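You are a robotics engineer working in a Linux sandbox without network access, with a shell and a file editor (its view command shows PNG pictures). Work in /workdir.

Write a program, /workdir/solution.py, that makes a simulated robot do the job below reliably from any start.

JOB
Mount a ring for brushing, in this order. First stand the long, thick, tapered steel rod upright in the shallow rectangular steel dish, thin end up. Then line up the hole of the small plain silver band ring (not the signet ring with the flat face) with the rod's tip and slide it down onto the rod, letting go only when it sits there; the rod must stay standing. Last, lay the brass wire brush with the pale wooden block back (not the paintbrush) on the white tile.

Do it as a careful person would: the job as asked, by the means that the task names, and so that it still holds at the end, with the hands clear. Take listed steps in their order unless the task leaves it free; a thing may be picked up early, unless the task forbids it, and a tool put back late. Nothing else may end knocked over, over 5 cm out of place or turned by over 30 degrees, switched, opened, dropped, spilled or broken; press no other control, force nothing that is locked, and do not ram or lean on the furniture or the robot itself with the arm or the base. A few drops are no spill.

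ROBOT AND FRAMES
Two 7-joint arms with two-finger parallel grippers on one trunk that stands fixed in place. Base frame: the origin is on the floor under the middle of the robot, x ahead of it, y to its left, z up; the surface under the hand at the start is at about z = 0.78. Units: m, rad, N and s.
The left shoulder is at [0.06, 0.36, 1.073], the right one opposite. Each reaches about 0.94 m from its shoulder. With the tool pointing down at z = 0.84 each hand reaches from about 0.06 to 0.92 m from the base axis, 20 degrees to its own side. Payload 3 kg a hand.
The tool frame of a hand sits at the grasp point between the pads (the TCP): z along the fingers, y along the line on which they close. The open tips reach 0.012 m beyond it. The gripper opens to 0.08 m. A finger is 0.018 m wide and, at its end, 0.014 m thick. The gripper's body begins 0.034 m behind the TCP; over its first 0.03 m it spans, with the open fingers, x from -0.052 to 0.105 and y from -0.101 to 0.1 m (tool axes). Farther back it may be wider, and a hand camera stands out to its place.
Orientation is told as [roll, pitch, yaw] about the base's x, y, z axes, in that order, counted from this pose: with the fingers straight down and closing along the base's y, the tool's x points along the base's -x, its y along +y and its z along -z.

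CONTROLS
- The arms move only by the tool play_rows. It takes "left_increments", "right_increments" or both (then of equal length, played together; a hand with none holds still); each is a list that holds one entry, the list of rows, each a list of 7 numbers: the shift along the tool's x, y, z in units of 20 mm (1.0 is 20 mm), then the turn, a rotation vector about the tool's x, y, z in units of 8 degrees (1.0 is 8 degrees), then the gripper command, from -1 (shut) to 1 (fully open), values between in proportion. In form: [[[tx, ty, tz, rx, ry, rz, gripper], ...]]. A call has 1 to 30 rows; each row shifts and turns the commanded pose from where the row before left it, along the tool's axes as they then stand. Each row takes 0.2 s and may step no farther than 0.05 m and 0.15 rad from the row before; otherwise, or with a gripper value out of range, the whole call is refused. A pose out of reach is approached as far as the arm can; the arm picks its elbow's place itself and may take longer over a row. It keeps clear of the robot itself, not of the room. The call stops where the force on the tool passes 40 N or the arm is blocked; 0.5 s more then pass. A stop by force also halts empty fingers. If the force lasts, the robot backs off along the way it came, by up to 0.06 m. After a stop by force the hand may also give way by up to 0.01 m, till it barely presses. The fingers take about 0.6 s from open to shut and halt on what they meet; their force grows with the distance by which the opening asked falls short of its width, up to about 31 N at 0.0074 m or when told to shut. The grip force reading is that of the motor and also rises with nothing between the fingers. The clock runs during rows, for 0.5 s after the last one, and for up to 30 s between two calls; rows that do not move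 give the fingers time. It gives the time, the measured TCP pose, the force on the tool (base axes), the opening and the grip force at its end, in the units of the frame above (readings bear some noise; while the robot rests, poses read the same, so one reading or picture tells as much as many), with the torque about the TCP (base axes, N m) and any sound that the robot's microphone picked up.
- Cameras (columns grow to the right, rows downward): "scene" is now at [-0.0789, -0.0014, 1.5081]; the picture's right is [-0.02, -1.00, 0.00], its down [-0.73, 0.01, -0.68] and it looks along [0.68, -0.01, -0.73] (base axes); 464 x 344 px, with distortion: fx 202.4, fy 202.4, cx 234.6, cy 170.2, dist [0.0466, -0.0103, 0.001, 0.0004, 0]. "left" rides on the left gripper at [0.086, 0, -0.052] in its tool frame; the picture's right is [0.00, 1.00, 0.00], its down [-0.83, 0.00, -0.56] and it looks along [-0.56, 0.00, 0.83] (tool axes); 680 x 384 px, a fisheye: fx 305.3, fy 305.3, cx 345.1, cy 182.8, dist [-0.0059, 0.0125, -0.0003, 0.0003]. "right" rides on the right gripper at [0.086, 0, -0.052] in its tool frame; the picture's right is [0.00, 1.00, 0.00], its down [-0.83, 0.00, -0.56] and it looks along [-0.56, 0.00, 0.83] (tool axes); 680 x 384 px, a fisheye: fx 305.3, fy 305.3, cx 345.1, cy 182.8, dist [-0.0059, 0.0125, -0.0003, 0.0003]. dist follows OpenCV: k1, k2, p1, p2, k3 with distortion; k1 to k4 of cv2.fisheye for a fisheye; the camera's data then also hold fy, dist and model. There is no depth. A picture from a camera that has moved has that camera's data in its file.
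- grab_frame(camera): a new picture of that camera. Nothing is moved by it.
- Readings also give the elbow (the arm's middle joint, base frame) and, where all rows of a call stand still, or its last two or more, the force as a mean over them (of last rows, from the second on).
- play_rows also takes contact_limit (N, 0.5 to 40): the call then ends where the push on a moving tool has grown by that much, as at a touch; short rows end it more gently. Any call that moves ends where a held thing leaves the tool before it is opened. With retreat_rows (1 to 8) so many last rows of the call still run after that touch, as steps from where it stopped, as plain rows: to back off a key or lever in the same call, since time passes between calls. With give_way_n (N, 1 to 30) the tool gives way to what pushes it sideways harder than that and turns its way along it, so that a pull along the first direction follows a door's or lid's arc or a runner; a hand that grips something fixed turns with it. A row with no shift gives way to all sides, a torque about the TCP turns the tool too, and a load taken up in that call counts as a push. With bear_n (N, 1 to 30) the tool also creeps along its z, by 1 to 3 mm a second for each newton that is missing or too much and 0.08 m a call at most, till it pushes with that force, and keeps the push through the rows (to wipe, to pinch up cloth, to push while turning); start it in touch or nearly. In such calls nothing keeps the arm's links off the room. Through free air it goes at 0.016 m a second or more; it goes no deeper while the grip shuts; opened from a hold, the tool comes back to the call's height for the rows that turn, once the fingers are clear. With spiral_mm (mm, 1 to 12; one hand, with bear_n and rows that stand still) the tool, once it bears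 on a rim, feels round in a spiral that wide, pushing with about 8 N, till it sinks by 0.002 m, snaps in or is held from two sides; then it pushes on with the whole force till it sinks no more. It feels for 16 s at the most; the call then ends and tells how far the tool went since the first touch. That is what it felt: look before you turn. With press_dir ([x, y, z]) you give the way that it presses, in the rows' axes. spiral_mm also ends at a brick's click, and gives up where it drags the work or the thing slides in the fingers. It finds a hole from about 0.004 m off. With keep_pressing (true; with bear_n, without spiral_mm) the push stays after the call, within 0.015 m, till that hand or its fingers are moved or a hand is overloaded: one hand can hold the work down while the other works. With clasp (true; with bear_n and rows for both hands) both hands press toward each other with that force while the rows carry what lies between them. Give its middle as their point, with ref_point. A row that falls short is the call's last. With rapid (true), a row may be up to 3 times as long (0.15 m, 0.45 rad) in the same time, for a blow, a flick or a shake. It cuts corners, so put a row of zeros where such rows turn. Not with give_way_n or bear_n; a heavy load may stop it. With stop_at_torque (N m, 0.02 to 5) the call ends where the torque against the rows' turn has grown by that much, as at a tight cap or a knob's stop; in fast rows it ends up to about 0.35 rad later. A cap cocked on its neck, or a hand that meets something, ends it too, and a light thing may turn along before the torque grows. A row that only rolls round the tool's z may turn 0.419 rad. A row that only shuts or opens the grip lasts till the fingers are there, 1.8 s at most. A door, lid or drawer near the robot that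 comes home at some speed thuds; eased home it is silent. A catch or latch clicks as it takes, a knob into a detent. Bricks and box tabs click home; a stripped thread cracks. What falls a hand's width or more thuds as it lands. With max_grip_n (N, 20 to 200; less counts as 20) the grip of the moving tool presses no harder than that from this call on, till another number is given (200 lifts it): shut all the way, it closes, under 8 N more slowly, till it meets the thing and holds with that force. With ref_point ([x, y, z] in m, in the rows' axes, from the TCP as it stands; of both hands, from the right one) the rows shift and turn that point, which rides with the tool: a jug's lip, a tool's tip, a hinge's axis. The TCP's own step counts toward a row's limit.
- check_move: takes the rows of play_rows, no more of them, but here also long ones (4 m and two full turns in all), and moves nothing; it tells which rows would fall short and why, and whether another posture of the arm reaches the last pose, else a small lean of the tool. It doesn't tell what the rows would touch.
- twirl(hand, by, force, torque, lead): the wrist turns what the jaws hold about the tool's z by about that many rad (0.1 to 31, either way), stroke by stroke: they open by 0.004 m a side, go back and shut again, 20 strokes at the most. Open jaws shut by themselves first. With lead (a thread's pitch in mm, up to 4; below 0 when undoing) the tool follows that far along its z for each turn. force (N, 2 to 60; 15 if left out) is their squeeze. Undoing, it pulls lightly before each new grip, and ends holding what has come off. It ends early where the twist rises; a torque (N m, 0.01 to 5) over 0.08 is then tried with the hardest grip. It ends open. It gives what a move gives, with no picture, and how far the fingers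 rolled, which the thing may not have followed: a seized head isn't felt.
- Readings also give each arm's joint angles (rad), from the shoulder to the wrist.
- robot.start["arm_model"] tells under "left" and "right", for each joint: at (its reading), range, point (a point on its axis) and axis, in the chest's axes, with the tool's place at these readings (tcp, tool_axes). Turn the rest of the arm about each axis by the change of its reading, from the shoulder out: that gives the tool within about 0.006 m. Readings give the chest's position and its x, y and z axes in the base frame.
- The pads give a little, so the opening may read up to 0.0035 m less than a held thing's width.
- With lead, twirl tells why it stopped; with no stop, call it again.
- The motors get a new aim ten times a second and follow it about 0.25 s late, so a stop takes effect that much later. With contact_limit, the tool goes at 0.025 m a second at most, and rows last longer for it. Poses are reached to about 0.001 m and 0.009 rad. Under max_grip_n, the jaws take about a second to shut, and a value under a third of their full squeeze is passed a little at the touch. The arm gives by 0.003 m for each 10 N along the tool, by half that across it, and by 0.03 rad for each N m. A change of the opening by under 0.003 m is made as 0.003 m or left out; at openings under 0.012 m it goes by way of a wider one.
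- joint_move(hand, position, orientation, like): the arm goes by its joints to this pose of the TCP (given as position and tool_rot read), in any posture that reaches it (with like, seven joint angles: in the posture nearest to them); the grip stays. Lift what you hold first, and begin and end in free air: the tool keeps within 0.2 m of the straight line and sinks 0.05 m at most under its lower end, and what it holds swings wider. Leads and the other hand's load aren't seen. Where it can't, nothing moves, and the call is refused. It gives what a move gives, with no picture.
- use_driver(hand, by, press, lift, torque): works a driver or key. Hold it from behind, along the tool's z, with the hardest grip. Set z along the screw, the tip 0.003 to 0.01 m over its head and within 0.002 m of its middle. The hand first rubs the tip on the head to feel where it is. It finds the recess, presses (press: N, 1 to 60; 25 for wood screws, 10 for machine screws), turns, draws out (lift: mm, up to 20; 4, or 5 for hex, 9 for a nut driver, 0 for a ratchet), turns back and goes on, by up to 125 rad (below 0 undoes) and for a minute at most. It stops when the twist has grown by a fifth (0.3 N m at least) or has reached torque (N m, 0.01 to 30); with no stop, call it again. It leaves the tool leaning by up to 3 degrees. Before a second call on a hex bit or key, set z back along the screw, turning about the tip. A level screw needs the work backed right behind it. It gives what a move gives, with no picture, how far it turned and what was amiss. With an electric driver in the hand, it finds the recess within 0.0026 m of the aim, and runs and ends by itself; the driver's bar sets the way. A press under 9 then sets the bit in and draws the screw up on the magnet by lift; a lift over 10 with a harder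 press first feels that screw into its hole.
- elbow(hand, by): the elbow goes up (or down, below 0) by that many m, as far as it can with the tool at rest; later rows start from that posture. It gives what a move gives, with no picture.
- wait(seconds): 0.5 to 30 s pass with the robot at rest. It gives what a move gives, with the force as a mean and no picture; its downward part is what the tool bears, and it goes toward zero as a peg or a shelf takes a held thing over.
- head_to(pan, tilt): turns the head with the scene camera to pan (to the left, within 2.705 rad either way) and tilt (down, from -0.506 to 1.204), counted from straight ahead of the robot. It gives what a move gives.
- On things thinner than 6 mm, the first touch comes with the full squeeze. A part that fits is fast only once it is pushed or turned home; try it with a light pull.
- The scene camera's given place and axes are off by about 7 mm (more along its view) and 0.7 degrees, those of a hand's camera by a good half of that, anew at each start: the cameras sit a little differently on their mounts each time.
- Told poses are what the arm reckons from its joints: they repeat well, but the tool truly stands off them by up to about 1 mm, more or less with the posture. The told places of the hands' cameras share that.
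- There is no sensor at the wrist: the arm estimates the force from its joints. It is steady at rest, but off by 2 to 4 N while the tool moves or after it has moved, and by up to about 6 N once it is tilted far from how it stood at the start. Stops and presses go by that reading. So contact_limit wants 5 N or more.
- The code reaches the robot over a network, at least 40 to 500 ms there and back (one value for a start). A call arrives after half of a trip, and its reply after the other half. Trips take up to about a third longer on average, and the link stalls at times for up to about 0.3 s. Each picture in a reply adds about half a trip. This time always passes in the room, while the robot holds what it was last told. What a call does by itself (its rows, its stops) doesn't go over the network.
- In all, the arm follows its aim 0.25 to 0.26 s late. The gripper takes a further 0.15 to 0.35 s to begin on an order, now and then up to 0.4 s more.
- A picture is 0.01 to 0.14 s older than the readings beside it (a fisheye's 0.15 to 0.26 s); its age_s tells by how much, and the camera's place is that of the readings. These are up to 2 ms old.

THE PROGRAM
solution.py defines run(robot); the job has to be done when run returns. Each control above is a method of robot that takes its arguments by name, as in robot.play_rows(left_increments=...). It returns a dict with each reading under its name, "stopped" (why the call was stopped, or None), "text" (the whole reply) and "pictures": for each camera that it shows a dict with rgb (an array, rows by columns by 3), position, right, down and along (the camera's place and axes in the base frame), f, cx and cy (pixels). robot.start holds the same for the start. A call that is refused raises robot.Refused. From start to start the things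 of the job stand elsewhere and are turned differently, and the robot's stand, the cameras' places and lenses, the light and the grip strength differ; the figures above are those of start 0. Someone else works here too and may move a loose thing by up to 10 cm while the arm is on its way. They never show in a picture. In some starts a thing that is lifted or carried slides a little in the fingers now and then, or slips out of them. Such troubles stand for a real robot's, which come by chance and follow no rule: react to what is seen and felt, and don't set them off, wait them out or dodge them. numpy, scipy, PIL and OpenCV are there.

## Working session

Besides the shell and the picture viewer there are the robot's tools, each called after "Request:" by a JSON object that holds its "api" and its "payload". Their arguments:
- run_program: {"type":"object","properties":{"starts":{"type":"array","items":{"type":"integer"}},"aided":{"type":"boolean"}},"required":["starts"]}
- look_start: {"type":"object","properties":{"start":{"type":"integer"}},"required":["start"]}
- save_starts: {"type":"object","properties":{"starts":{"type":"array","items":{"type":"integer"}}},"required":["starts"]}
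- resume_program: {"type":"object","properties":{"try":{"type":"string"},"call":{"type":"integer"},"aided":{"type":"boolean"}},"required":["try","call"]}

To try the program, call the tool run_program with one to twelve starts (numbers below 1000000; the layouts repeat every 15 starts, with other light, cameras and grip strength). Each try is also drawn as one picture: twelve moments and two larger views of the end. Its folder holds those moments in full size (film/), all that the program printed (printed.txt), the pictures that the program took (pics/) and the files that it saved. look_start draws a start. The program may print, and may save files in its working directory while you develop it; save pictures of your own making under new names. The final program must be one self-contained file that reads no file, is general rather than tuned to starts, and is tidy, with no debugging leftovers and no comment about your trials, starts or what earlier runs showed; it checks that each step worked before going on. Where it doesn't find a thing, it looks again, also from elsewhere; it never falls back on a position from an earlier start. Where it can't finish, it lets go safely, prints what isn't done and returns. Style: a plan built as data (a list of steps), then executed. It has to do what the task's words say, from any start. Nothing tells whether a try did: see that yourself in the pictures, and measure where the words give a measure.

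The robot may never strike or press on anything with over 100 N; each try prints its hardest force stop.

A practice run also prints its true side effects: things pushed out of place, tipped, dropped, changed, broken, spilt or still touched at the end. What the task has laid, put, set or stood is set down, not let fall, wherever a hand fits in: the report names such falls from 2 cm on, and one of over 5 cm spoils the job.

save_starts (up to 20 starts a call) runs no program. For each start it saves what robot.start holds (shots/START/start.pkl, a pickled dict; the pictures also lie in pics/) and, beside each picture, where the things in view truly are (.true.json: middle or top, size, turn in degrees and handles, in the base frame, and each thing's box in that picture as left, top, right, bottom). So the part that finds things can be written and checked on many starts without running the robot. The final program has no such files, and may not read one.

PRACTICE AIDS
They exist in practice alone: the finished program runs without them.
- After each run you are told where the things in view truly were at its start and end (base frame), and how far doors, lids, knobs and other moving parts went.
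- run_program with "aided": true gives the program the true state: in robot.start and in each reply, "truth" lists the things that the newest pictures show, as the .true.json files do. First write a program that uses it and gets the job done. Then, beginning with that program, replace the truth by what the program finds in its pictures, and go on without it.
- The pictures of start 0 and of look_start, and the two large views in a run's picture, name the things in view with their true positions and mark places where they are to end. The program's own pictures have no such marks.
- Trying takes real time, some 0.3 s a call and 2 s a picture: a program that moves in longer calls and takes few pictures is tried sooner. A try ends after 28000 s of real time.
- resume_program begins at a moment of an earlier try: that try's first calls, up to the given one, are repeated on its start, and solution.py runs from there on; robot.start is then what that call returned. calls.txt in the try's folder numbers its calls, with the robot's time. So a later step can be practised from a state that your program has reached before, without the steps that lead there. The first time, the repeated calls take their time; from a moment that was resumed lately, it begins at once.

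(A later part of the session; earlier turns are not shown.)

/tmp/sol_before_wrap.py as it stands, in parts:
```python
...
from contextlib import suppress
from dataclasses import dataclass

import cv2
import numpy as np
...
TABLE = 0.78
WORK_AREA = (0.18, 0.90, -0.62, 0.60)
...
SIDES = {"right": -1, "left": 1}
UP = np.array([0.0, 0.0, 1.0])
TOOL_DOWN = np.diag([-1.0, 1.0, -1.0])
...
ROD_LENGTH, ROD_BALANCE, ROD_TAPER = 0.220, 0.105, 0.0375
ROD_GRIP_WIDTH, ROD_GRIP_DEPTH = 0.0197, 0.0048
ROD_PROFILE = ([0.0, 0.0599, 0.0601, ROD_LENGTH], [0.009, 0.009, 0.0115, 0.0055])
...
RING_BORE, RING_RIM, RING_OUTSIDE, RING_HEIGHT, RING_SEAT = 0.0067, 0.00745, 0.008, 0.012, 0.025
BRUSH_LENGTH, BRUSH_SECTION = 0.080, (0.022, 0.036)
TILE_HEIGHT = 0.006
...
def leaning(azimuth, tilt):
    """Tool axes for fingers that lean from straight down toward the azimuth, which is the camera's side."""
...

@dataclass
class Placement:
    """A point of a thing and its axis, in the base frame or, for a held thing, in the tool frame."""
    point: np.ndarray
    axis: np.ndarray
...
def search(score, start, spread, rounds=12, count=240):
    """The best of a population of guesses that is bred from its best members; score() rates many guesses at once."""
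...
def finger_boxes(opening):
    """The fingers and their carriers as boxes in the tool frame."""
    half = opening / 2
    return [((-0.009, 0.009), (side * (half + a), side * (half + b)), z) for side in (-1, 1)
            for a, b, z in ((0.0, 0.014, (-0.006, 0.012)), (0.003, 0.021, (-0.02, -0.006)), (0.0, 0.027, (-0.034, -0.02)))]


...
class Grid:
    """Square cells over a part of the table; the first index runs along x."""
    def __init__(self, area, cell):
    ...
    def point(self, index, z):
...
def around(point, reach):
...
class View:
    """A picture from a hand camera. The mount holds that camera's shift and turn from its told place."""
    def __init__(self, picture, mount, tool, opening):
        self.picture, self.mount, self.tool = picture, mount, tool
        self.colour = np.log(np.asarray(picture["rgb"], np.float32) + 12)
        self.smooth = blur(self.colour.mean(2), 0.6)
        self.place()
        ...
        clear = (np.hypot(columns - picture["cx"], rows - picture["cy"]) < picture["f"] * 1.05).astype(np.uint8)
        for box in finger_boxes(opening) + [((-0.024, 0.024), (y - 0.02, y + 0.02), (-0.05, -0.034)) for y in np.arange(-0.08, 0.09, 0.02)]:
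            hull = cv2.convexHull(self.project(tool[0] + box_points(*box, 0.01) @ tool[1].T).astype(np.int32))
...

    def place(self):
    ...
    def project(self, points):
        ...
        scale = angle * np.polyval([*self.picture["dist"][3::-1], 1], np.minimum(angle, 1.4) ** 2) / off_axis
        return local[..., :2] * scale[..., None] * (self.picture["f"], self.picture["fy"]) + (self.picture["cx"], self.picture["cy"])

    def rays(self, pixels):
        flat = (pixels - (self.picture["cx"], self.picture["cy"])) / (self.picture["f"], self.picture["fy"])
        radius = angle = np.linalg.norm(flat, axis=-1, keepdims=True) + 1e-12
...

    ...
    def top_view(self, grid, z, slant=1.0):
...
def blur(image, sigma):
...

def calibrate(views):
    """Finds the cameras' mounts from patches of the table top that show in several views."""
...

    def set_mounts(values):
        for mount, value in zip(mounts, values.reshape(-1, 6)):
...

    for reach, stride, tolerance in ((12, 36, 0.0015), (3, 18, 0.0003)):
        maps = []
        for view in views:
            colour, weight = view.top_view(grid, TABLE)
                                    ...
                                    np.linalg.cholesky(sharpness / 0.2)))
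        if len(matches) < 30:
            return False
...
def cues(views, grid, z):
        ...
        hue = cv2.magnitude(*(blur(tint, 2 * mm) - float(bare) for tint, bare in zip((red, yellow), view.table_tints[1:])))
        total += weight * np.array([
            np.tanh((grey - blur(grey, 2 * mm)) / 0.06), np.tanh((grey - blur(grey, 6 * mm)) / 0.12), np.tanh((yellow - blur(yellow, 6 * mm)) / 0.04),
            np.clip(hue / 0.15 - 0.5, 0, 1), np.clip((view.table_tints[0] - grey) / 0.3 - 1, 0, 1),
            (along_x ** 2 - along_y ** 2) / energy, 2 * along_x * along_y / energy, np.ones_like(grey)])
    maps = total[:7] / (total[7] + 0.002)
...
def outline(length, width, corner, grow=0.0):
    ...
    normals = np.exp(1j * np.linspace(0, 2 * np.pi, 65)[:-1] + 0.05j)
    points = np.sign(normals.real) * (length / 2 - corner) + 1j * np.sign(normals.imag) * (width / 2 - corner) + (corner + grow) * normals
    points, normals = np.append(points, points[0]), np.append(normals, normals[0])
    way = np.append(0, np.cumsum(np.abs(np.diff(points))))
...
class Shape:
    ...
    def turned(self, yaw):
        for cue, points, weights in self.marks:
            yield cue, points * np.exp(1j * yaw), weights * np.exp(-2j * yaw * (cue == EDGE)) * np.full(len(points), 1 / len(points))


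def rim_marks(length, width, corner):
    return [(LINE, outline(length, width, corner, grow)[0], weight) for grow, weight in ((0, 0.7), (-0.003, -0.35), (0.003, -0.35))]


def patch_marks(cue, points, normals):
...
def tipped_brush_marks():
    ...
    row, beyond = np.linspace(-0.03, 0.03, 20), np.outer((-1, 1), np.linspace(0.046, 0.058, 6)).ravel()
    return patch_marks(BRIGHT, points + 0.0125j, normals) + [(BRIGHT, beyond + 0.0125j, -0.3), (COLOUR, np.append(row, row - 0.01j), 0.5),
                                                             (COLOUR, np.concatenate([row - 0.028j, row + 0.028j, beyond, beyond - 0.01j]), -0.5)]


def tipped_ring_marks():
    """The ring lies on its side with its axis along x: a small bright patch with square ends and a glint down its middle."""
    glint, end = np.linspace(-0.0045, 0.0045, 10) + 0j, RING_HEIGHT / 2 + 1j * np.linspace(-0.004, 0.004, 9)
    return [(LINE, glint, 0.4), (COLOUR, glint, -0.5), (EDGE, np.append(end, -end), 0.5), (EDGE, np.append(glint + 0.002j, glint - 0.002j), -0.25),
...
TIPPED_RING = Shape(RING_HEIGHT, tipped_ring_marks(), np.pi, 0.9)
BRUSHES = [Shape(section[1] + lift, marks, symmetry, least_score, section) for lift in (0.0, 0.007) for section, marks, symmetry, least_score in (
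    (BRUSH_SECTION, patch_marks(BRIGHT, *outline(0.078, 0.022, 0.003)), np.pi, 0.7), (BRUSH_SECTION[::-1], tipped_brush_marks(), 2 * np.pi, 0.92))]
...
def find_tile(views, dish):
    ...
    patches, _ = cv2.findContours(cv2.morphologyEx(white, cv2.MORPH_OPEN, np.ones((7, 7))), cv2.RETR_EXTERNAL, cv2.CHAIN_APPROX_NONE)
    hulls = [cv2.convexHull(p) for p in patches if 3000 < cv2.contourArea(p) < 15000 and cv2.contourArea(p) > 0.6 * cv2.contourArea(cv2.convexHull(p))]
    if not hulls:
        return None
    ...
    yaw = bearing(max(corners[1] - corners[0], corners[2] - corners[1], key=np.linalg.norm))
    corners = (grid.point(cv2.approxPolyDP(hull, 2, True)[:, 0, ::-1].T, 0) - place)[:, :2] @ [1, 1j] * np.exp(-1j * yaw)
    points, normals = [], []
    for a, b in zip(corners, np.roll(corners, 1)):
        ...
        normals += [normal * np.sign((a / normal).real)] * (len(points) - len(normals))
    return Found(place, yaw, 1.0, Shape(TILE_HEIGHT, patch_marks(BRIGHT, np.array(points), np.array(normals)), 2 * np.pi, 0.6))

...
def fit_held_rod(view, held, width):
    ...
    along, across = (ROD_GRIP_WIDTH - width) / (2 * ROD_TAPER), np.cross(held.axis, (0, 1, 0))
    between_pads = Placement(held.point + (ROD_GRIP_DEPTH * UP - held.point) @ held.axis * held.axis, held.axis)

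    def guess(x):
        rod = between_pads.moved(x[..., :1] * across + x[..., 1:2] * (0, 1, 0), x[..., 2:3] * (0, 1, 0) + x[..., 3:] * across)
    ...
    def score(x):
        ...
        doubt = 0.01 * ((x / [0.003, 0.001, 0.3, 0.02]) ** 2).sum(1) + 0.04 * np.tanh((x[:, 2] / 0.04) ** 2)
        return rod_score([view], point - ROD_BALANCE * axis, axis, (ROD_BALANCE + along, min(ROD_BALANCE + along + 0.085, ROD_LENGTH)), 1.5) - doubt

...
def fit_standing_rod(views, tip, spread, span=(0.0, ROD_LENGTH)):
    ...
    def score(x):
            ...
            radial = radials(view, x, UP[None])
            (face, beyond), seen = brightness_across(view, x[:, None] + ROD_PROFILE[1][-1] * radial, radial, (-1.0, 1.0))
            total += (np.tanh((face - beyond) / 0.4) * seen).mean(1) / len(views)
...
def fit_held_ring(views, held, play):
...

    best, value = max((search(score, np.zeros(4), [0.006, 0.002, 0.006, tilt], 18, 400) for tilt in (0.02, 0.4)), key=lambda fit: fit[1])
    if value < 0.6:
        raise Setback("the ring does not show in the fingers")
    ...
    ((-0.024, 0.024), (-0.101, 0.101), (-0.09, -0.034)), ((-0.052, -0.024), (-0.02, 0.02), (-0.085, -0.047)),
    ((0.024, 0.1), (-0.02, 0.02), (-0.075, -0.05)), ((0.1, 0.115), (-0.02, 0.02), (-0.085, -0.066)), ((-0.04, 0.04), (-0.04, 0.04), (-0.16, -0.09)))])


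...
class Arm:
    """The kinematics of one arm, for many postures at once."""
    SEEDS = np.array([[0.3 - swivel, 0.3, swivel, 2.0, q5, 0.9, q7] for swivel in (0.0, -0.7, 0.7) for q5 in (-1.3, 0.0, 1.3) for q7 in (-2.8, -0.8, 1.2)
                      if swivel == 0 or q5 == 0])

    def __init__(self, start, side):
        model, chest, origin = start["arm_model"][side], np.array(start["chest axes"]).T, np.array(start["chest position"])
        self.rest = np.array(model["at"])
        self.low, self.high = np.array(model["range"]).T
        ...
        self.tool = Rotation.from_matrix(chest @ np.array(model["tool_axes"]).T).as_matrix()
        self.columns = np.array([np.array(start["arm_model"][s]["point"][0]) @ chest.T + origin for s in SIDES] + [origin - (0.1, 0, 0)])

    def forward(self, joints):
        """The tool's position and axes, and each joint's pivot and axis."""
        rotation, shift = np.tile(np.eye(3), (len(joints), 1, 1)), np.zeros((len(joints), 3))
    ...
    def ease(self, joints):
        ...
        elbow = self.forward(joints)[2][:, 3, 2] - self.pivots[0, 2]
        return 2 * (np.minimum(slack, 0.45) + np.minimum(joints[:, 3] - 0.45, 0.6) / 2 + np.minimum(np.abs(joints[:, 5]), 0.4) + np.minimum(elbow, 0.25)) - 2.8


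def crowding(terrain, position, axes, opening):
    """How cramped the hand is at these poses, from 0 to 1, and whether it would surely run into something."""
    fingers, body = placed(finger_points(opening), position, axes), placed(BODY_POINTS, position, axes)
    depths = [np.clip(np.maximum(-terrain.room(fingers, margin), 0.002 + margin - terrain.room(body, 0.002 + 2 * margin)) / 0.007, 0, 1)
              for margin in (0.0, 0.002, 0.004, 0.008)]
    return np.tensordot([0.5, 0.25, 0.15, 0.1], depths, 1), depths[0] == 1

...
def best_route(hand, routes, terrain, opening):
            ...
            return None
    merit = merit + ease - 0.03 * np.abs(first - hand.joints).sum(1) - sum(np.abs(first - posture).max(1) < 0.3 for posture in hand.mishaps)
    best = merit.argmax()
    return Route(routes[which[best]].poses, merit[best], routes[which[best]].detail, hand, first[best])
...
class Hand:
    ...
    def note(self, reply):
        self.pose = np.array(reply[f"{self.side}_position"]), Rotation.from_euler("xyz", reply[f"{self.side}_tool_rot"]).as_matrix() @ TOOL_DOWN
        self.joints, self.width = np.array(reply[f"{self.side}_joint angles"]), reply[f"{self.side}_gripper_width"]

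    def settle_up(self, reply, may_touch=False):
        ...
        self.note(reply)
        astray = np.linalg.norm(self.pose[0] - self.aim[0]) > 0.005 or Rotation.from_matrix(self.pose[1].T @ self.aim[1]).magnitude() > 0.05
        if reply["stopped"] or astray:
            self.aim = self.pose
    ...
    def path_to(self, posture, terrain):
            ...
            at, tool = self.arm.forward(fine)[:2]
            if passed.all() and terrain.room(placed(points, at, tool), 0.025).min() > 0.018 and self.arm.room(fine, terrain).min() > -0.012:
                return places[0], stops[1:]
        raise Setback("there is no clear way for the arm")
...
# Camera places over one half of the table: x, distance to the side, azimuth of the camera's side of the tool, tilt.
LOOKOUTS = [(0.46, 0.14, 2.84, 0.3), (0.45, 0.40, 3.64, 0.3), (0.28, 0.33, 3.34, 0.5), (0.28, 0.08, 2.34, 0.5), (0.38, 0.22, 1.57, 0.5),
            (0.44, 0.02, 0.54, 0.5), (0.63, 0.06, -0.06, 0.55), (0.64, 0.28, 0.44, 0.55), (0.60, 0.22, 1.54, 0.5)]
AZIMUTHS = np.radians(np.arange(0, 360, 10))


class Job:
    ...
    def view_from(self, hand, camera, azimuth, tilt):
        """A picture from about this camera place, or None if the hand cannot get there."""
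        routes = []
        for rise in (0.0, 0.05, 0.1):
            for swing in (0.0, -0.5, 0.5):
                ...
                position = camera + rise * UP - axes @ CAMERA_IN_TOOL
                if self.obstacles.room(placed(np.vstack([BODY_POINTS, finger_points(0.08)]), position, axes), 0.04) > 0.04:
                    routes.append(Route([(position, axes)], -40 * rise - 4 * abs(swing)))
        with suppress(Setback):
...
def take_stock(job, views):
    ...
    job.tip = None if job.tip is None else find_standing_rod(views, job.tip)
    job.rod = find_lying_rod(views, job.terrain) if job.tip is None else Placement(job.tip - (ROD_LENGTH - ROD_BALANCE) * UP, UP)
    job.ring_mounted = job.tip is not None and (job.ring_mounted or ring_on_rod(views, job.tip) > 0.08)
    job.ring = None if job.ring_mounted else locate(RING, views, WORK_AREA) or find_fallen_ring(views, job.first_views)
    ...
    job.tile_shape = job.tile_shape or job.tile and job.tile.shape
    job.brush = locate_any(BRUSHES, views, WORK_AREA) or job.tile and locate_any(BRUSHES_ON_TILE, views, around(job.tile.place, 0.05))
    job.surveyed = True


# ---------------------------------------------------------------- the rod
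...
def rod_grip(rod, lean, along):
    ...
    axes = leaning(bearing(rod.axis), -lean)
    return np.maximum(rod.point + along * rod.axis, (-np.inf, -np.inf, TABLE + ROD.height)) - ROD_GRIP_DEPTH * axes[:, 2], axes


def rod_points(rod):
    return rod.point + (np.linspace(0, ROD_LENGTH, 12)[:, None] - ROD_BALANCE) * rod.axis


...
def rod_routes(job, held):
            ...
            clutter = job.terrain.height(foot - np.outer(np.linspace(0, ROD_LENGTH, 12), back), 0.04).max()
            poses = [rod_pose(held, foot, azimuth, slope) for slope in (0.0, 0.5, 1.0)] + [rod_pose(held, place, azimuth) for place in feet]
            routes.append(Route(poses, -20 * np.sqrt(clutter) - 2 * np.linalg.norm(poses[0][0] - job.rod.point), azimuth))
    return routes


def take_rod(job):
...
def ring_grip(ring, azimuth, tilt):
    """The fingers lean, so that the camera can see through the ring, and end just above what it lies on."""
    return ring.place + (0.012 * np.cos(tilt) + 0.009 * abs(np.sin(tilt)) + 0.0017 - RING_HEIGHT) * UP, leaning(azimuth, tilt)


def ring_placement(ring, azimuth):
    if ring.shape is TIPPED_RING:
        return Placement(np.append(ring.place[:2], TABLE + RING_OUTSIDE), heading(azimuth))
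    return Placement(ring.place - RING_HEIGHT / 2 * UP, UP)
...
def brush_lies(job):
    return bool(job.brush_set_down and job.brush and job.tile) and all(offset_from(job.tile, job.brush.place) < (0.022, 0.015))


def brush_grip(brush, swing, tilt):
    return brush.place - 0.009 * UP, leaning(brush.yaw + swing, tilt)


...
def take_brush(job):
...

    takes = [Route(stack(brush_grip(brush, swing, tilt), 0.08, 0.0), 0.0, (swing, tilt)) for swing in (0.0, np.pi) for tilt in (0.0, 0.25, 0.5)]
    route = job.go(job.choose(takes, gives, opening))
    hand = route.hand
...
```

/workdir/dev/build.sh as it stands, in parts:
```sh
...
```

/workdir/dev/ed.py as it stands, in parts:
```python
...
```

```bash
cd /workdir; dev/py - <<'EOF'
from ed import *
def sub(p,a,b,new):
    edit(p,(between(p,a,b),new))
sub(A,'    return [((-0.009, 0.009), (side','0.027, (-0.034, -0.02)))]','''    parts = ((0.0, 0.014, (-0.006, 0.012)), (0.003, 0.021, (-0.02, -0.006)), (0.0, 0.027, (-0.034, -0.02)))
    return [((-0.009, 0.009), (side * (half + a), side * (half + b)), z) for side in (-1, 1) for a, b, z in parts]@@''')
edit(A,('@@0.027, (-0.034, -0.02)))]',''))
sub(B,'        for box in finger_boxes(opening) + [','            hull =','''        palm = [((-0.024, 0.024), (y - 0.02, y + 0.02), (-0.05, -0.034)) for y in np.arange(-0.08, 0.09, 0.02)]
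        for box in finger_boxes(opening) + palm:
''')
sub(B,'        return local[..., :2] * scale','\n    def rays','''        return local[..., :2] * scale[..., None] * self.focus + self.centre
''')
edit(B,('''        flat = (pixels - (self.picture["cx"], self.picture["cy"])) / (self.picture["f"], self.picture["fy"])''','''        flat = (pixels - self.centre) / self.focus'''),
 ('''        self.picture, self.mount, self.tool = picture, mount, tool
''','''        self.picture, self.mount, self.tool = picture, mount, tool
        self.focus, self.centre = (picture["f"], picture["fy"]), (picture["cx"], picture["cy"])
'''))
sub(B,'def calibrate(views):','    def set_mounts','''def match_patch(patch, window):
    """How far from the window's middle the patch shows, and how sharply in each direction; None if it does not."""
    fit = cv2.matchTemplate(window, patch, cv2.TM_CCOEFF_NORMED)
    u, v = np.unravel_index(fit.argmax(), fit.shape)
    reach = len(fit) // 2
    if fit[u, v] < 0.55 or not (0 < u < 2 * reach and 0 < v < 2 * reach):
        return None
    c = fit[u - 1:u + 2, v - 1:v + 2].astype(float)
    cross = (c[0, 2] + c[2, 0] - c[0, 0] - c[2, 2]) / 4
    sharpness = np.array([[2 * c[1, 1] - c[0, 1] - c[2, 1], cross], [cross, 2 * c[1, 1] - c[1, 0] - c[1, 2]]])
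    if np.linalg.eigvalsh(sharpness)[0] < 0.01:
        return None
    shift = np.linalg.solve(sharpness, [(c[2, 1] - c[0, 1]) / 2, (c[1, 2] - c[1, 0]) / 2]) + (u - reach, v - reach)
    return shift, np.linalg.cholesky(sharpness / 0.2)


def table_matches(views, reach, stride):
    """Patches of the table top that show in two views: those views, the pixels in each, and a weight."""
    grid, half = Grid(WORK_AREA, 0.0015), 14
    pad, patterns, weights, matches = half + reach, [], [], []
    for view in views:
        colour, weight = view.top_view(grid, TABLE)
        grey = colour.mean(2)
        patterns.append(np.tanh((blur(grey, 0.8) - blur(grey, 4)) / 0.05))
        weights.append(ndimage.minimum_filter(weight, 2 * pad, mode="constant"))
    for i, j in product(*(range(pad, size - pad, stride) for size in grid.shape)):
        seen = sorted((k for k in range(len(views)) if weights[k][i, j] > 0.2), key=lambda k: -weights[k][i, j])[:6]
        for a, b in [(a, b) for a, b in combinations(seen, 2) if a in seen[:2]]:
            match = match_patch(patterns[a][i - half:i + half + 1, j - half:j + half + 1],
                                patterns[b][i - pad:i + pad + 1, j - pad:j + pad + 1])
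            if match:
                spots = grid.point((i, j), TABLE), grid.point(match[0] + (i, j), TABLE)
                matches.append(((a, b), (views[a].project(spots[0]), views[b].project(spots[1])), match[1]))
    return matches


def calibrate(views):
    """Finds the cameras' mounts from patches of the table top that show in several views."""
    mounts = list({id(v.mount): v.mount for v in views}.values())

''')
sub(B,'        maps = []\n','        if len(matches) < 30','        matches = table_matches(views, reach, stride)\n')
edit(A,('from dataclasses import dataclass\n','from dataclasses import dataclass\nfrom itertools import combinations, product\n'))
sub(D,'            np.tanh((grey - blur(grey, 2 * mm)) / 0.06)','            np.clip(hue','''            np.tanh((grey - blur(grey, 2 * mm)) / 0.06), np.tanh((grey - blur(grey, 6 * mm)) / 0.12),
            np.tanh((yellow - blur(yellow, 6 * mm)) / 0.04),
''')
sub(D,'    points = np.sign(normals.real)','    points, normals = np.append','''    centres = np.sign(normals.real) * (length / 2 - corner) + 1j * np.sign(normals.imag) * (width / 2 - corner)
    points = centres + (corner + grow) * normals
''')
sub(D,'            yield cue','\n\ndef rim_marks','''            shares = np.full(len(points), 1 / len(points))
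            yield cue, points * np.exp(1j * yaw), weights * np.exp(-2j * yaw * (cue == EDGE)) * shares
''')
sub(D,'    return patch_marks(BRIGHT, points + 0.0125j','\n\ndef tipped_ring','''    return patch_marks(BRIGHT, points + 0.0125j, normals) + [
        (BRIGHT, beyond + 0.0125j, -0.3), (COLOUR, np.append(row, row - 0.01j), 0.5),
        (COLOUR, np.concatenate([row - 0.028j, row + 0.028j, beyond, beyond - 0.01j]), -0.5)]
''')
sub(D,'BRUSHES = [','\n\n@dataclass\nclass Found','''BRUSH_LOOKS = ((patch_marks(BRIGHT, *outline(0.078, 0.022, 0.003)), np.pi, 0.7, BRUSH_SECTION),
               (tipped_brush_marks(), 2 * np.pi, 0.92, BRUSH_SECTION[::-1]))
BRUSHES = [Shape(section[1] + lift, *look, section) for lift in (0.0, 0.007) for *look, section in BRUSH_LOOKS]
BRUSHES_ON_TILE = [
    Shape(height + TILE_HEIGHT, patch_marks(YELLOW, *outline(0.078, width, 0.003)), np.pi, 0.3, (width, height))
    for width, height in (BRUSH_SECTION, BRUSH_SECTION[::-1])]
''')
sub(D,'    hulls = [cv2','    if not hulls','''    areas = [(cv2.contourArea(patch), cv2.convexHull(patch)) for patch in patches]
    hulls = [hull for area, hull in areas if 3000 < area < 15000 and area > 0.6 * cv2.contourArea(hull)]
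''')
sub(D,'    corners = (grid.point(cv2.approx','    points, normals = [], []','''    corners = grid.point(cv2.approxPolyDP(hull, 2, True)[:, 0, ::-1].T, 0) - place
    corners = corners[:, :2] @ [1, 1j] * np.exp(-1j * yaw)
''')
sub(D,'    return Found(place, yaw, 1.0,','2 * np.pi, 0.6))','''    marks = patch_marks(BRIGHT, np.array(points), np.array(normals))
    return Found(place, yaw, 1.0, Shape(TILE_HEIGHT, marks, ''')
sub(E,'        return rod_score([view], point','\n    fits =','''        return rod_score([view], point - ROD_BALANCE * axis, axis, span, 1.5) - doubt
''')
edit(E,('''held.axis * held.axis, held.axis)
''','''held.axis * held.axis, held.axis)
    span = ROD_BALANCE + along, min(ROD_BALANCE + along + 0.085, ROD_LENGTH)
'''))
sub(E,'            (face, beyond), seen =','            total +=','''            edge = x[:, None] + ROD_PROFILE[1][-1] * radial
            (face, beyond), seen = brightness_across(view, edge, radial, (-1.0, 1.0))
''')
sub(E,'    best, value = max((search(score, np.zeros(4)','    if value < 0.6','''    fits = [search(score, np.zeros(4), [0.006, 0.002, 0.006, tilt], 18, 400) for tilt in (0.02, 0.4)]
    best, value = max(fits, key=lambda fit: fit[1])
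''')
edit(F,('(-0.085, -0.066)), ((-0.04','(-0.085, -0.066)),\n    ((-0.04'))
sub(F,'    SEEDS =','\n    def __init__(self, start','''    SEEDS = np.array([[0.3 - swivel, 0.3, swivel, 2.0, q5, 0.9, q7]
                      for swivel, q5, q7 in product((0.0, -0.7, 0.7), (-1.3, 0.0, 1.3), (-2.8, -0.8, 1.2))
                      if swivel == 0 or q5 == 0])
''')
sub(F,'        model, chest, origin =','        self.rest','''        model = start["arm_model"][side]
        chest, origin = np.array(start["chest axes"]).T, np.array(start["chest position"])
''')
sub(F,'        self.columns =','\n    def forward','''        shoulders = [np.array(start["arm_model"][s]["point"][0]) @ chest.T + origin for s in SIDES]
        self.columns = np.array(shoulders + [origin - (0.1, 0, 0)])
''')
sub(F,'        return 2 * (np.minimum(slack','\n\ndef crowding','''        bend, wrist = np.minimum(joints[:, 3] - 0.45, 0.6), np.minimum(np.abs(joints[:, 5]), 0.4)
        return 2 * (np.minimum(slack, 0.45) + bend / 2 + wrist + np.minimum(elbow, 0.25)) - 2.8
''')
sub(F,'    depths = [','    return np.tensordot','''    depths = [np.maximum(-terrain.room(fingers, margin), 0.002 + margin - terrain.room(body, 0.002 + 2 * margin))
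              for margin in (0.0, 0.002, 0.004, 0.008)]
    depths = np.clip(np.array(depths) / 0.007, 0, 1)
''')
sub(F,'    merit = merit + ease - 0.03','    best = merit','''    mishaps = sum(np.abs(first - posture).max(1) < 0.3 for posture in hand.mishaps)
    merit = merit + ease - 0.03 * np.abs(first - hand.joints).sum(1) - mishaps
''')
sub(G,'        self.pose = np.array(reply','        self.joints, self.width','''        axes = Rotation.from_euler("xyz", reply[f"{self.side}_tool_rot"]).as_matrix() @ TOOL_DOWN
        self.pose = np.array(reply[f"{self.side}_position"]), axes
''')
sub(G,'        astray =','        if reply["stopped"] or astray','''        astray = (np.linalg.norm(self.pose[0] - self.aim[0]) > 0.005
                  or Rotation.from_matrix(self.pose[1].T @ self.aim[1]).magnitude() > 0.05)
''')
sub(G,'            if passed.all() and','                return places[0]','''            clear = terrain.room(placed(points, at, tool), 0.025).min() > 0.018
            if passed.all() and clear and self.arm.room(fine, terrain).min() > -0.012:
''')
sub(J,'LOOKOUTS =','AZIMUTHS =','''LOOKOUTS = [(0.46, 0.14, 2.84, 0.3), (0.45, 0.40, 3.64, 0.3), (0.28, 0.33, 3.34, 0.5),
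            (0.28, 0.08, 2.34, 0.5), (0.38, 0.22, 1.57, 0.5), (0.44, 0.02, 0.54, 0.5),
            (0.63, 0.06, -0.06, 0.55), (0.64, 0.28, 0.44, 0.55), (0.60, 0.22, 1.54, 0.5)]
''')
sub(J,'                if self.obstacles.room(placed(np.vstack','                    routes.append','''                if self.obstacles.room(placed(points, position, axes), 0.04) > 0.04:
''')
edit(J,('''        routes = []
        for rise in (0.0, 0.05, 0.1):''','''        routes, points = [], np.vstack([BODY_POINTS, finger_points(0.08)])
        for rise in (0.0, 0.05, 0.1):'''))
sub(J,'    job.rod = find_lying_rod(views','    job.ring_mounted = job.tip','''    if job.tip is None:
        job.rod = find_lying_rod(views, job.terrain)
    else:
        job.rod = Placement(job.tip - (ROD_LENGTH - ROD_BALANCE) * UP, UP)
''')
sub(J,'    job.brush = locate_any(BRUSHES, views','    job.surveyed = True','''    job.brush = locate_any(BRUSHES, views, WORK_AREA)
    if job.tile and not job.brush:
        job.brush = locate_any(BRUSHES_ON_TILE, views, around(job.tile.place, 0.05))
''')
sub(J,'    return np.maximum(rod.point + along','\n\ndef rod_points','''    middle = np.maximum(rod.point + along * rod.axis, (-np.inf, -np.inf, TABLE + ROD.height))
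    return middle - ROD_GRIP_DEPTH * axes[:, 2], axes
''')
sub(J,'            poses = [rod_pose(held, foot, azimuth, slope)','    return routes','''            poses = [rod_pose(held, foot, azimuth, slope) for slope in (0.0, 0.5, 1.0)]
            poses += [rod_pose(held, place, azimuth) for place in feet]
            merit = -20 * np.sqrt(clutter) - 2 * np.linalg.norm(poses[0][0] - job.rod.point)
            routes.append(Route(poses, merit, azimuth))
''')
sub(J,'    return ring.place + (0.012','\n\ndef ring_placement','''    height = 0.012 * np.cos(tilt) + 0.009 * abs(np.sin(tilt)) + 0.0017
    return ring.place + (height - RING_HEIGHT) * UP, leaning(azimuth, tilt)
''')
sub(J,'    return bool(job.brush_set_down','\n\ndef brush_grip','''    seen = bool(job.brush_set_down and job.brush and job.tile)
    return seen and all(offset_from(job.tile, job.brush.place) < (0.022, 0.015))
''')
edit(J,('''0.0, (swing, tilt)) for swing in (0.0, np.pi)
             for tilt in''','''0.0, (swing, tilt))
             for swing in (0.0, np.pi) for tilt in'''))
EOF
sh dev/build.sh final; awk 'length>120' solution.py; cp solution.py /tmp/sol_after_wrap.py
cat > /tmp/cmp.py <<'EOF'
import sys,importlib.util,pickle,numpy as np
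sys.path.insert(0,'/workdir/dev')
from off import Run,surveys,R
def load(p,n):
    s=importlib.util.spec_from_file_location(n,p); m=importlib.util.module_from_spec(s); sys.modules[n]=m; s.loader.exec_module(m); return m
r=Run(sys.argv[1]); out=[]
for p,n in (('/tmp/sol_before_wrap.py','a'),('/tmp/sol_after_wrap.py','b')):
    m=load(p,n); mounts={s:np.zeros(6) for s in m.SIDES}
    def view(i):
        l=r.looks[i]; pic=dict(l['pic']); pic['rgb']=r.bgr(i)[:,:,::-1]; return m.View(pic,mounts[l['side']],l['tool'],l['width'])
    vs=[view(i) for i in surveys(r)[0]]; ok=m.calibrate(vs); j=m.Job(R); m.take_stock(j,vs)
    o=[ok,*mounts.values(),j.terrain.heights.sum(),j.rod.point,j.rod.axis]+[np.append(f.place,[f.yaw,f.score]) for f in (j.dish,j.ring,j.tile,j.brush)]
    class Stop(Exception): pass
    def go(route): o.extend([route.merit,route.posture,route.poses[0][0],route.hand.path_to(route.posture,j.terrain)[1]]); raise Stop
    j.go=go; j.tip=None
    for f in (m.take_rod,m.take_ring,m.take_brush):
        try: f(j)
        except Stop: pass
        j.tip=np.append(j.dish.place[:2],1.004)
    for name,a,res in r.calls:
        if name=='fit_held_rod': h=m.fit_held_rod(view(a[0][1]),m.Placement(**a[1][1]),a[2]); o+=[h.point,h.axis]
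        if name=='fit_held_ring': h=m.fit_held_ring([view(i) for i in a[0][1]],m.Placement(**a[1][1]),a[2]); o+=[h.point,h.axis]
        if name=='fit_standing_rod': o+=list(m.fit_standing_rod([view(i) for i in a[0][1]],a[1],a[2]))
    o+=[m.Arm.SEEDS,m.BODY_POINTS]+[np.array([s.height,s.symmetry,s.least_score,*s.section]) for s in m.BRUSHES+m.BRUSHES_ON_TILE]
    out.append(o)
print(len(out[0]),len(out[1]),max(np.abs(np.float64(a)-np.float64(b)).max() for a,b in zip(*out)))
EOF
(python3 /tmp/cmp.py 025_start70 & python3 /tmp/cmp.py 025_start72; wait)
```

```text
1525 solution.py
42 42 0.0
42 42 0.0
```

```bash
cd /workdir; grep -n -i -E "truth|debug|trial|practice|pickle|open\(|imwrite|print\(|TODO" solution.py; python3 - <<'EOF'
import ast,collections
src=open('/workdir/solution.py').read(); t=ast.parse(src)
loads=collections.Counter(n.id for n in ast.walk(t) if isinstance(n,ast.Name) and isinstance(n.ctx,ast.Load))
loads.update(n.attr for n in ast.walk(t) if isinstance(n,ast.Attribute) and isinstance(n.ctx,ast.Load))
defs={n.name for n in ast.walk(t) if isinstance(n,(ast.FunctionDef,ast.ClassDef))}|{n.id for n in ast.walk(t) if isinstance(n,ast.Name) and isinstance(n.ctx,ast.Store)}|{n.attr for n in ast.walk(t) if isinstance(n,ast.Attribute) and isinstance(n.ctx,ast.Store)}|{a.asname or a.name for n in ast.walk(t) if isinstance(n,(ast.Import,ast.ImportFrom)) for a in n.names}
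print([d for d in defs if not loads[d]])
EOF
md5sum solution.py; cp solution.py /tmp/final_027.py
```

```text
1512:        print(f"Could not {step.what}: {trouble}")
1525:        print("Not done:", step.what)
['__init__', '_']
074300402ce85e2c54db16356a09d414  solution.py
```

Request:
{"api": "run_program", "payload": {"starts": [84,85,86,87,88]}}

```text
start 84: the program ran to its end; ended at 290 s after 201 calls; force stops 0; side effects: none; picture: runs/027_start84/film.png
truly, at the start (base frame, m): ring mandrel middle [0.643, 0.049, 0.79], turned -68.0 degrees; done dish top [0.644, -0.283, 0.784], turned -107.0 degrees; plain band ring middle [0.365, -0.159, 0.786], turned 129.0 degrees; brass wire brush middle [0.241, -0.223, 0.798], turned -165.0 degrees; white tile top [0.295, 0.143, 0.786], turned -94.0 degrees; polishing mop middle [0.52, 0.283, 0.888], turned to -0.0 degrees (shut 0.0, open 360.0); fine emery stick middle [0.454, 0.2, 0.783], turned -89.0 degrees; coarse emery stick middle [0.428, 0.2, 0.783], turned -93.0 degrees; pink plastic bowl middle [0.505, -0.015, 0.8], turned -90.0 degrees; borax cake middle [0.505, -0.015, 0.794], turned -90.0 degrees; round needle file middle [0.467, -0.246, 0.783], turned -89.0 degrees; square needle file middle [0.489, -0.254, 0.783], turned -92.0 degrees; flat needle file middle [0.445, -0.238, 0.783], turned -86.0 degrees; flat-nose pliers middle [0.35, -0.228, 0.784], turned 9.0 degrees; flat-nose pliers handle middle [0.35, -0.217, 0.783], turned to 0.0 degrees (shut 0.0, open 28.0); bench polisher middle [0.52, 0.42, 0.859], turned -90.0 degrees
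truly, at the end (base frame, m): ring mandrel middle [0.638, -0.283, 0.894], turned 88.0 degrees; done dish top [0.644, -0.283, 0.784], turned -107.0 degrees; plain band ring middle [0.638, -0.283, 0.979], turned -130.0 degrees; brass wire brush middle [0.299, 0.146, 0.805], turned -177.0 degrees; white tile top [0.295, 0.143, 0.786], turned -94.0 degrees; bath lid middle [0.469, -0.79, 0.908], turned to -0.0 degrees (shut 0.0, open 105.0); steel bench block middle [0.365, -0.53, 0.79], turned -82.0 degrees; scale tare button middle [0.439, -0.615, 0.799], slid to -0.0 (shut 0.0, open 0.002); bench polisher middle [0.52, 0.42, 0.859], turned -90.0 degrees; ultrasonic bath middle [0.47, -0.79, 0.842], turned -90.0 degrees; bench polisher plug middle [0.62, 0.638, 0.885], turned 0.0 degrees; soldering brick middle [0.281, -0.364, 0.798], turned -90.0 degrees; scale middle [0.525, -0.56, 0.789], turned -90.0 degrees; bath switch middle [0.41, -0.84, 0.816], turned to 13.0 degrees (shut 13.0, open -13.0); polisher switch middle [0.455, 0.385, 0.809], turned to 13.0 degrees (shut 13.0, open -13.0); rouge bar middle [0.37, 0.37, 0.791], turned -75.0 degrees
truly, parts that move: polishing mop turns from 0 (shut) to 360 (open) degrees: -0 at the start, -0 to -0 on the way, -0 at the end; flat-nose pliers handle turns from 0 (shut) to 28 (open) degrees: 0 at the start, 0 to 0 on the way, 0 at the end; polisher switch turns from 13 (shut) to -13 (open) degrees: 13 at the start, 13 to 13 on the way, 13 at the end; round-nose pliers handle turns from 0 (shut) to 28 (open) degrees: 0 at the start, 0 to 0 on the way, 0 at the end; tweezers arm turns from 0 (shut) to 4 (open) degrees: 0 at the start, 0 to 0 on the way, 0 at the end; scale tare button slides from 0 (shut) to 2 (open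) mm: -0 at the start, -0 to -0 on the way, -0 at the end; bath lid turns from 0 (shut) to 105 (open) degrees: -0 at the start, -0 to -0 on the way, -0 at the end; catch drawer slides from 0 (shut) to 270 (open) mm: 0 at the start, 0 to 0 on the way, 0 at the end

start 85: the program ran to its end; ended at 516 s after 303 calls; force stops 0; side effects: none; picture: runs/027_start85/film.png
truly, at the start (base frame, m): ring mandrel middle [0.685, 0.092, 0.789], turned 169.0 degrees; done dish top [0.598, -0.236, 0.784], turned 68.0 degrees; plain band ring middle [0.495, 0.088, 0.786], turned 44.0 degrees; brass wire brush middle [0.397, -0.303, 0.798], turned -89.0 degrees; white tile top [0.295, 0.143, 0.786], turned -94.0 degrees; polishing mop middle [0.52, 0.283, 0.888], turned to -0.0 degrees (shut 0.0, open 360.0); steel dish middle [0.598, -0.236, 0.789], turned 68.0 degrees; square needle file middle [0.489, -0.254, 0.783], turned -92.0 degrees; bench polisher middle [0.52, 0.42, 0.859], turned -90.0 degrees; fine emery stick middle [0.454, 0.199, 0.783], turned -89.0 degrees; round needle file middle [0.467, -0.246, 0.783], turned -89.0 degrees; coarse emery stick middle [0.428, 0.199, 0.783], turned -93.0 degrees; flat needle file middle [0.445, -0.238, 0.783], turned -86.0 degrees; polisher switch middle [0.456, 0.385, 0.809], turned to 13.0 degrees (shut 13.0, open -13.0); round-nose pliers handle middle [0.464, -0.411, 0.783], turned to 0.0 degrees (shut 0.0, open 28.0); round-nose pliers middle [0.47, -0.423, 0.784], turned 6.0 degrees
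truly, at the end (base frame, m): ring mandrel middle [0.598, -0.236, 0.894], turned -53.0 degrees; done dish top [0.598, -0.236, 0.784], turned 68.0 degrees; plain band ring middle [0.598, -0.236, 0.979], turned 61.0 degrees; brass wire brush middle [0.296, 0.147, 0.805], turned -175.0 degrees; white tile top [0.295, 0.143, 0.786], turned -94.0 degrees; bath lid middle [0.469, -0.79, 0.908], turned to -0.0 degrees (shut 0.0, open 105.0); steel bench block middle [0.365, -0.53, 0.79], turned -82.0 degrees; scale tare button middle [0.439, -0.615, 0.799], slid to -0.0 (shut 0.0, open 0.002); bench polisher middle [0.52, 0.42, 0.859], turned -90.0 degrees; ultrasonic bath middle [0.47, -0.79, 0.842], turned -90.0 degrees; bench polisher plug middle [0.62, 0.637, 0.885], turned 0.0 degrees; soldering brick middle [0.281, -0.364, 0.798], turned -90.0 degrees; scale middle [0.525, -0.56, 0.789], turned -90.0 degrees; bath switch middle [0.41, -0.84, 0.816], turned to 13.0 degrees (shut 13.0, open -13.0); rouge bar middle [0.37, 0.37, 0.791], turned -75.0 degrees; round-nose pliers middle [0.47, -0.423, 0.784], turned 6.0 degrees
truly, parts that move: polishing mop turns from 0 (shut) to 360 (open) degrees: -0 at the start, -0 to -0 on the way, -0 at the end; polisher switch turns from 13 (shut) to -13 (open) degrees: 13 at the start, 13 to 13 on the way, 13 at the end; round-nose pliers handle turns from 0 (shut) to 28 (open) degrees: 0 at the start, 0 to 0 on the way, 0 at the end; flat-nose pliers handle turns from 0 (shut) to 28 (open) degrees: 0 at the start, 0 to 0 on the way, 0 at the end; tweezers arm turns from 0 (shut) to 4 (open) degrees: 0 at the start, 0 to 0 on the way, 0 at the end; scale tare button slides from 0 (shut) to 2 (open) mm: -0 at the start, -0 to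 -0 on the way, -0 at the end; bath lid turns from 0 (shut) to 105 (open) degrees: -0 at the start, -0 to -0 on the way, -0 at the end; catch drawer slides from 0 (shut) to 270 (open) mm: 0 at the start, 0 to 0 on the way, 0 at the end
Could not slide the ring onto the rod: the ring is not to be seen

start 86: the program ran to its end; ended at 519 s after 294 calls; force stops 0; side effects: none; picture: runs/027_start86/film.png
truly, at the start (base frame, m): ring mandrel middle [0.651, 0.054, 0.789], turned -105.0 degrees; done dish top [0.622, -0.173, 0.784], turned 77.0 degrees; plain band ring middle [0.328, 0.233, 0.786], turned 129.0 degrees; brass wire brush middle [0.389, -0.353, 0.798], turned -48.0 degrees; white tile top [0.295, 0.143, 0.786], turned -94.0 degrees; polishing mop middle [0.52, 0.283, 0.888], turned to -0.0 degrees (shut 0.0, open 360.0); bench polisher middle [0.52, 0.42, 0.859], turned -90.0 degrees; fine emery stick middle [0.454, 0.199, 0.783], turned -89.0 degrees; polisher switch middle [0.456, 0.385, 0.809], turned to 13.0 degrees (shut 13.0, open -13.0); coarse emery stick middle [0.428, 0.199, 0.783], turned -93.0 degrees; round needle file middle [0.467, -0.246, 0.783], turned -89.0 degrees; square needle file middle [0.489, -0.254, 0.783], turned -92.0 degrees; flat needle file middle [0.445, -0.238, 0.783], turned -86.0 degrees; rouge bar middle [0.37, 0.37, 0.791], turned -75.0 degrees; flat-nose pliers middle [0.35, -0.228, 0.784], turned 9.0 degrees; flat-nose pliers handle middle [0.35, -0.217, 0.783], turned to 0.0 degrees (shut 0.0, open 28.0)
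truly, at the end (base frame, m): ring mandrel middle [0.619, -0.171, 0.894], turned -111.0 degrees; done dish top [0.622, -0.173, 0.784], turned 77.0 degrees; plain band ring middle [0.619, -0.171, 0.979], turned -21.0 degrees; brass wire brush middle [0.299, 0.148, 0.805], turned 4.0 degrees; white tile top [0.295, 0.143, 0.786], turned -94.0 degrees; bath lid middle [0.469, -0.79, 0.908], turned to -0.0 degrees (shut 0.0, open 105.0); steel bench block middle [0.365, -0.53, 0.79], turned -82.0 degrees; scale tare button middle [0.439, -0.615, 0.799], slid to -0.0 (shut 0.0, open 0.002); bench polisher middle [0.52, 0.42, 0.859], turned -90.0 degrees; ultrasonic bath middle [0.47, -0.79, 0.842], turned -90.0 degrees; bench polisher plug middle [0.62, 0.637, 0.885], turned 0.0 degrees; soldering brick middle [0.281, -0.364, 0.798], turned -90.0 degrees; scale middle [0.525, -0.56, 0.789], turned -90.0 degrees; bath switch middle [0.41, -0.84, 0.816], turned to 13.0 degrees (shut 13.0, open -13.0); rouge bar middle [0.37, 0.37, 0.791], turned -75.0 degrees; polisher switch middle [0.456, 0.385, 0.809], turned to 13.0 degrees (shut 13.0, open -13.0)
truly, parts that move: polishing mop turns from 0 (shut) to 360 (open) degrees: -0 at the start, -0 to -0 on the way, -0 at the end; polisher switch turns from 13 (shut) to -13 (open) degrees: 13 at the start, 13 to 13 on the way, 13 at the end; flat-nose pliers handle turns from 0 (shut) to 28 (open) degrees: 0 at the start, 0 to 0 on the way, 0 at the end; tweezers arm turns from 0 (shut) to 4 (open) degrees: 0 at the start, 0 to 0 on the way, 0 at the end; round-nose pliers handle turns from 0 (shut) to 28 (open) degrees: 0 at the start, 0 to 0 on the way, 0 at the end; scale tare button slides from 0 (shut) to 2 (open) mm: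 -0 at the start, -0 to -0 on the way, -0 at the end; bath lid turns from 0 (shut) to 105 (open) degrees: -0 at the start, -0 to -0 on the way, -0 at the end; catch drawer slides from 0 (shut) to 270 (open) mm: 0 at the start, 0 to 0 on the way, 0 at the end
Could not slide the ring onto the rod: it found no way there; nothing moved

start 87: the program ran to its end; ended at 320 s after 207 calls; force stops 0; side effects: none; picture: runs/027_start87/film.png
truly, at the start (base frame, m): ring mandrel middle [0.619, 0.093, 0.79], turned 82.0 degrees; done dish top [0.659, -0.202, 0.784], turned 160.0 degrees; plain band ring middle [0.225, 0.154, 0.786], turned -26.0 degrees; brass wire brush middle [0.241, -0.223, 0.798], turned -165.0 degrees; white tile top [0.295, 0.143, 0.786], turned -94.0 degrees; polishing mop middle [0.52, 0.283, 0.888], turned to -0.0 degrees (shut 0.0, open 360.0); fine emery stick middle [0.454, 0.2, 0.783], turned -89.0 degrees; coarse emery stick middle [0.428, 0.2, 0.783], turned -93.0 degrees; bench polisher middle [0.52, 0.42, 0.859], turned -90.0 degrees; square needle file middle [0.489, -0.254, 0.783], turned -92.0 degrees; polisher switch middle [0.455, 0.385, 0.809], turned to 13.0 degrees (shut 13.0, open -13.0); round needle file middle [0.467, -0.246, 0.783], turned -89.0 degrees; flat needle file middle [0.445, -0.238, 0.783], turned -86.0 degrees; steel dish middle [0.659, -0.202, 0.789], turned 160.0 degrees; rouge bar middle [0.37, 0.37, 0.791], turned -75.0 degrees; white tile offcut middle [0.301, 0.145, 0.783], turned -90.0 degrees
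truly, at the end (base frame, m): ring mandrel middle [0.657, -0.203, 0.894], turned 91.0 degrees; done dish top [0.659, -0.202, 0.784], turned 160.0 degrees; brass wire brush middle [0.299, 0.148, 0.805], turned -175.0 degrees; white tile top [0.295, 0.143, 0.786], turned -94.0 degrees; bath lid middle [0.469, -0.79, 0.908], turned to -0.0 degrees (shut 0.0, open 105.0); steel bench block middle [0.365, -0.53, 0.79], turned -82.0 degrees; scale tare button middle [0.439, -0.615, 0.799], slid to -0.0 (shut 0.0, open 0.002); bench polisher middle [0.52, 0.42, 0.859], turned -90.0 degrees; ultrasonic bath middle [0.47, -0.79, 0.842], turned -90.0 degrees; bench polisher plug middle [0.62, 0.638, 0.885], turned 0.0 degrees; soldering brick middle [0.281, -0.364, 0.798], turned -90.0 degrees; scale middle [0.525, -0.56, 0.789], turned -90.0 degrees; bath switch middle [0.41, -0.84, 0.816], turned to 13.0 degrees (shut 13.0, open -13.0); rouge bar middle [0.37, 0.37, 0.791], turned -75.0 degrees; polisher switch middle [0.455, 0.385, 0.809], turned to 13.0 degrees (shut 13.0, open -13.0); round-nose pliers middle [0.471, -0.423, 0.784], turned 6.0 degrees
truly, parts that move: polishing mop turns from 0 (shut) to 360 (open) degrees: -0 at the start, -0 to -0 on the way, -0 at the end; polisher switch turns from 13 (shut) to -13 (open) degrees: 13 at the start, 13 to 13 on the way, 13 at the end; round-nose pliers handle turns from 0 (shut) to 28 (open) degrees: 0 at the start, 0 to 0 on the way, 0 at the end; flat-nose pliers handle turns from 0 (shut) to 28 (open) degrees: 0 at the start, 0 to 0 on the way, 0 at the end; scale tare button slides from 0 (shut) to 2 (open) mm: -0 at the start, -0 to -0 on the way, -0 at the end; tweezers arm turns from 0 (shut) to 4 (open)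 degrees: 0 at the start, 0 to 0 on the way, 0 at the end; catch drawer slides from 0 (shut) to 270 (open) mm: 0 at the start, 0 to 0 on the way, 0 at the end; bath lid turns from 0 (shut) to 105 (open) degrees: -0 at the start, -0 to -0 on the way, -0 at the end

start 88: the program ran to its end; ended at 293 s after 205 calls; force stops 0; side effects: none; picture: runs/027_start88/film.png
truly, at the start (base frame, m): ring mandrel middle [0.668, 0.078, 0.79], turned -145.0 degrees; done dish top [0.651, -0.24, 0.784], turned -14.0 degrees; plain band ring middle [0.376, 0.162, 0.786], turned 31.0 degrees; brass wire brush middle [0.374, -0.306, 0.798], turned -76.0 degrees; white tile top [0.295, 0.143, 0.786], turned -94.0 degrees; polishing mop middle [0.52, 0.283, 0.888], turned to -0.0 degrees (shut 0.0, open 360.0); fine emery stick middle [0.454, 0.199, 0.783], turned -89.0 degrees; square needle file middle [0.489, -0.254, 0.783], turned -92.0 degrees; bench polisher middle [0.52, 0.42, 0.859], turned -90.0 degrees; round needle file middle [0.467, -0.246, 0.783], turned -89.0 degrees; flat needle file middle [0.445, -0.238, 0.783], turned -86.0 degrees; coarse emery stick middle [0.428, 0.199, 0.783], turned -93.0 degrees; steel dish middle [0.651, -0.24, 0.789], turned -14.0 degrees; polisher switch middle [0.456, 0.385, 0.809], turned to 13.0 degrees (shut 13.0, open -13.0); pink plastic bowl middle [0.505, -0.015, 0.8], turned -90.0 degrees; borax cake middle [0.505, -0.015, 0.794], turned -90.0 degrees
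truly, at the end (base frame, m): ring mandrel middle [0.648, -0.241, 0.894], turned -36.0 degrees; done dish top [0.651, -0.24, 0.784], turned -14.0 degrees; plain band ring middle [0.648, -0.241, 0.979], turned 26.0 degrees; brass wire brush middle [0.299, 0.147, 0.805], turned 4.0 degrees; white tile top [0.295, 0.143, 0.786], turned -94.0 degrees; bath lid middle [0.469, -0.79, 0.908], turned to -0.0 degrees (shut 0.0, open 105.0); steel bench block middle [0.365, -0.53, 0.79], turned -82.0 degrees; scale tare button middle [0.439, -0.615, 0.799], slid to -0.0 (shut 0.0, open 0.002); bench polisher middle [0.52, 0.42, 0.859], turned -90.0 degrees; ultrasonic bath middle [0.47, -0.79, 0.842], turned -90.0 degrees; bench polisher plug middle [0.62, 0.637, 0.885], turned 0.0 degrees; soldering brick middle [0.281, -0.364, 0.798], turned -90.0 degrees; scale middle [0.525, -0.56, 0.789], turned -90.0 degrees; bath switch middle [0.41, -0.84, 0.816], turned to 13.0 degrees (shut 13.0, open -13.0); polisher switch middle [0.456, 0.385, 0.809], turned to 13.0 degrees (shut 13.0, open -13.0); rouge bar middle [0.37, 0.37, 0.791], turned -75.0 degrees
truly, parts that move: polishing mop turns from 0 (shut) to 360 (open) degrees: -0 at the start, -0 to -0 on the way, -0 at the end; polisher switch turns from 13 (shut) to -13 (open) degrees: 13 at the start, 13 to 13 on the way, 13 at the end; flat-nose pliers handle turns from 0 (shut) to 28 (open) degrees: 0 at the start, 0 to 0 on the way, 0 at the end; round-nose pliers handle turns from 0 (shut) to 28 (open) degrees: 0 at the start, 0 to 0 on the way, 0 at the end; scale tare button slides from 0 (shut) to 2 (open) mm: -0 at the start, -0 to -0 on the way, -0 at the end; tweezers arm turns from 0 (shut) to 4 (open) degrees: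 0 at the start, 0 to 0 on the way, 0 at the end; bath lid turns from 0 (shut) to 105 (open) degrees: -0 at the start, -0 to -0 on the way, -0 at the end; catch drawer slides from 0 (shut) to 270 (open) mm: 0 at the start, 0 to 0 on the way, 0 at the end
```

```bash
cd /workdir; md5sum solution.py /tmp/final_027.py; ls runs | tail -6; ls runs/027_start87/pics/*.png | wc -l; ls runs/027_start87/pics/*.png | tail -12; head -5 runs/027_start86/calls.txt; grep -n -i -B6 -A8 "no way\|refus" runs/027_start86/calls.txt | cut -c1-260 | head -60
```

```text
074300402ce85e2c54db16356a09d414  solution.py
074300402ce85e2c54db16356a09d414  /tmp/final_027.py
026_start83
027_start84
027_start85
027_start86
027_start87
027_start88
37
runs/027_start87/pics/145_left.png
runs/027_start87/pics/149_left.png
runs/027_start87/pics/163_right.png
runs/027_start87/pics/166_right.png
runs/027_start87/pics/183_right.png
runs/027_start87/pics/186_right.png
runs/027_start87/pics/189_right.png
runs/027_start87/pics/200_right.png
runs/027_start87/pics/203_right.png
runs/027_start87/pics/215_left.png
runs/027_start87/pics/229_left.png
runs/027_start87/pics/237_left.png
1 1.1 s play_rows
2 3.5 s joint_move
3 4.6 s play_rows
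4 6.6 s joint_move
5 7.7 s play_rows
```

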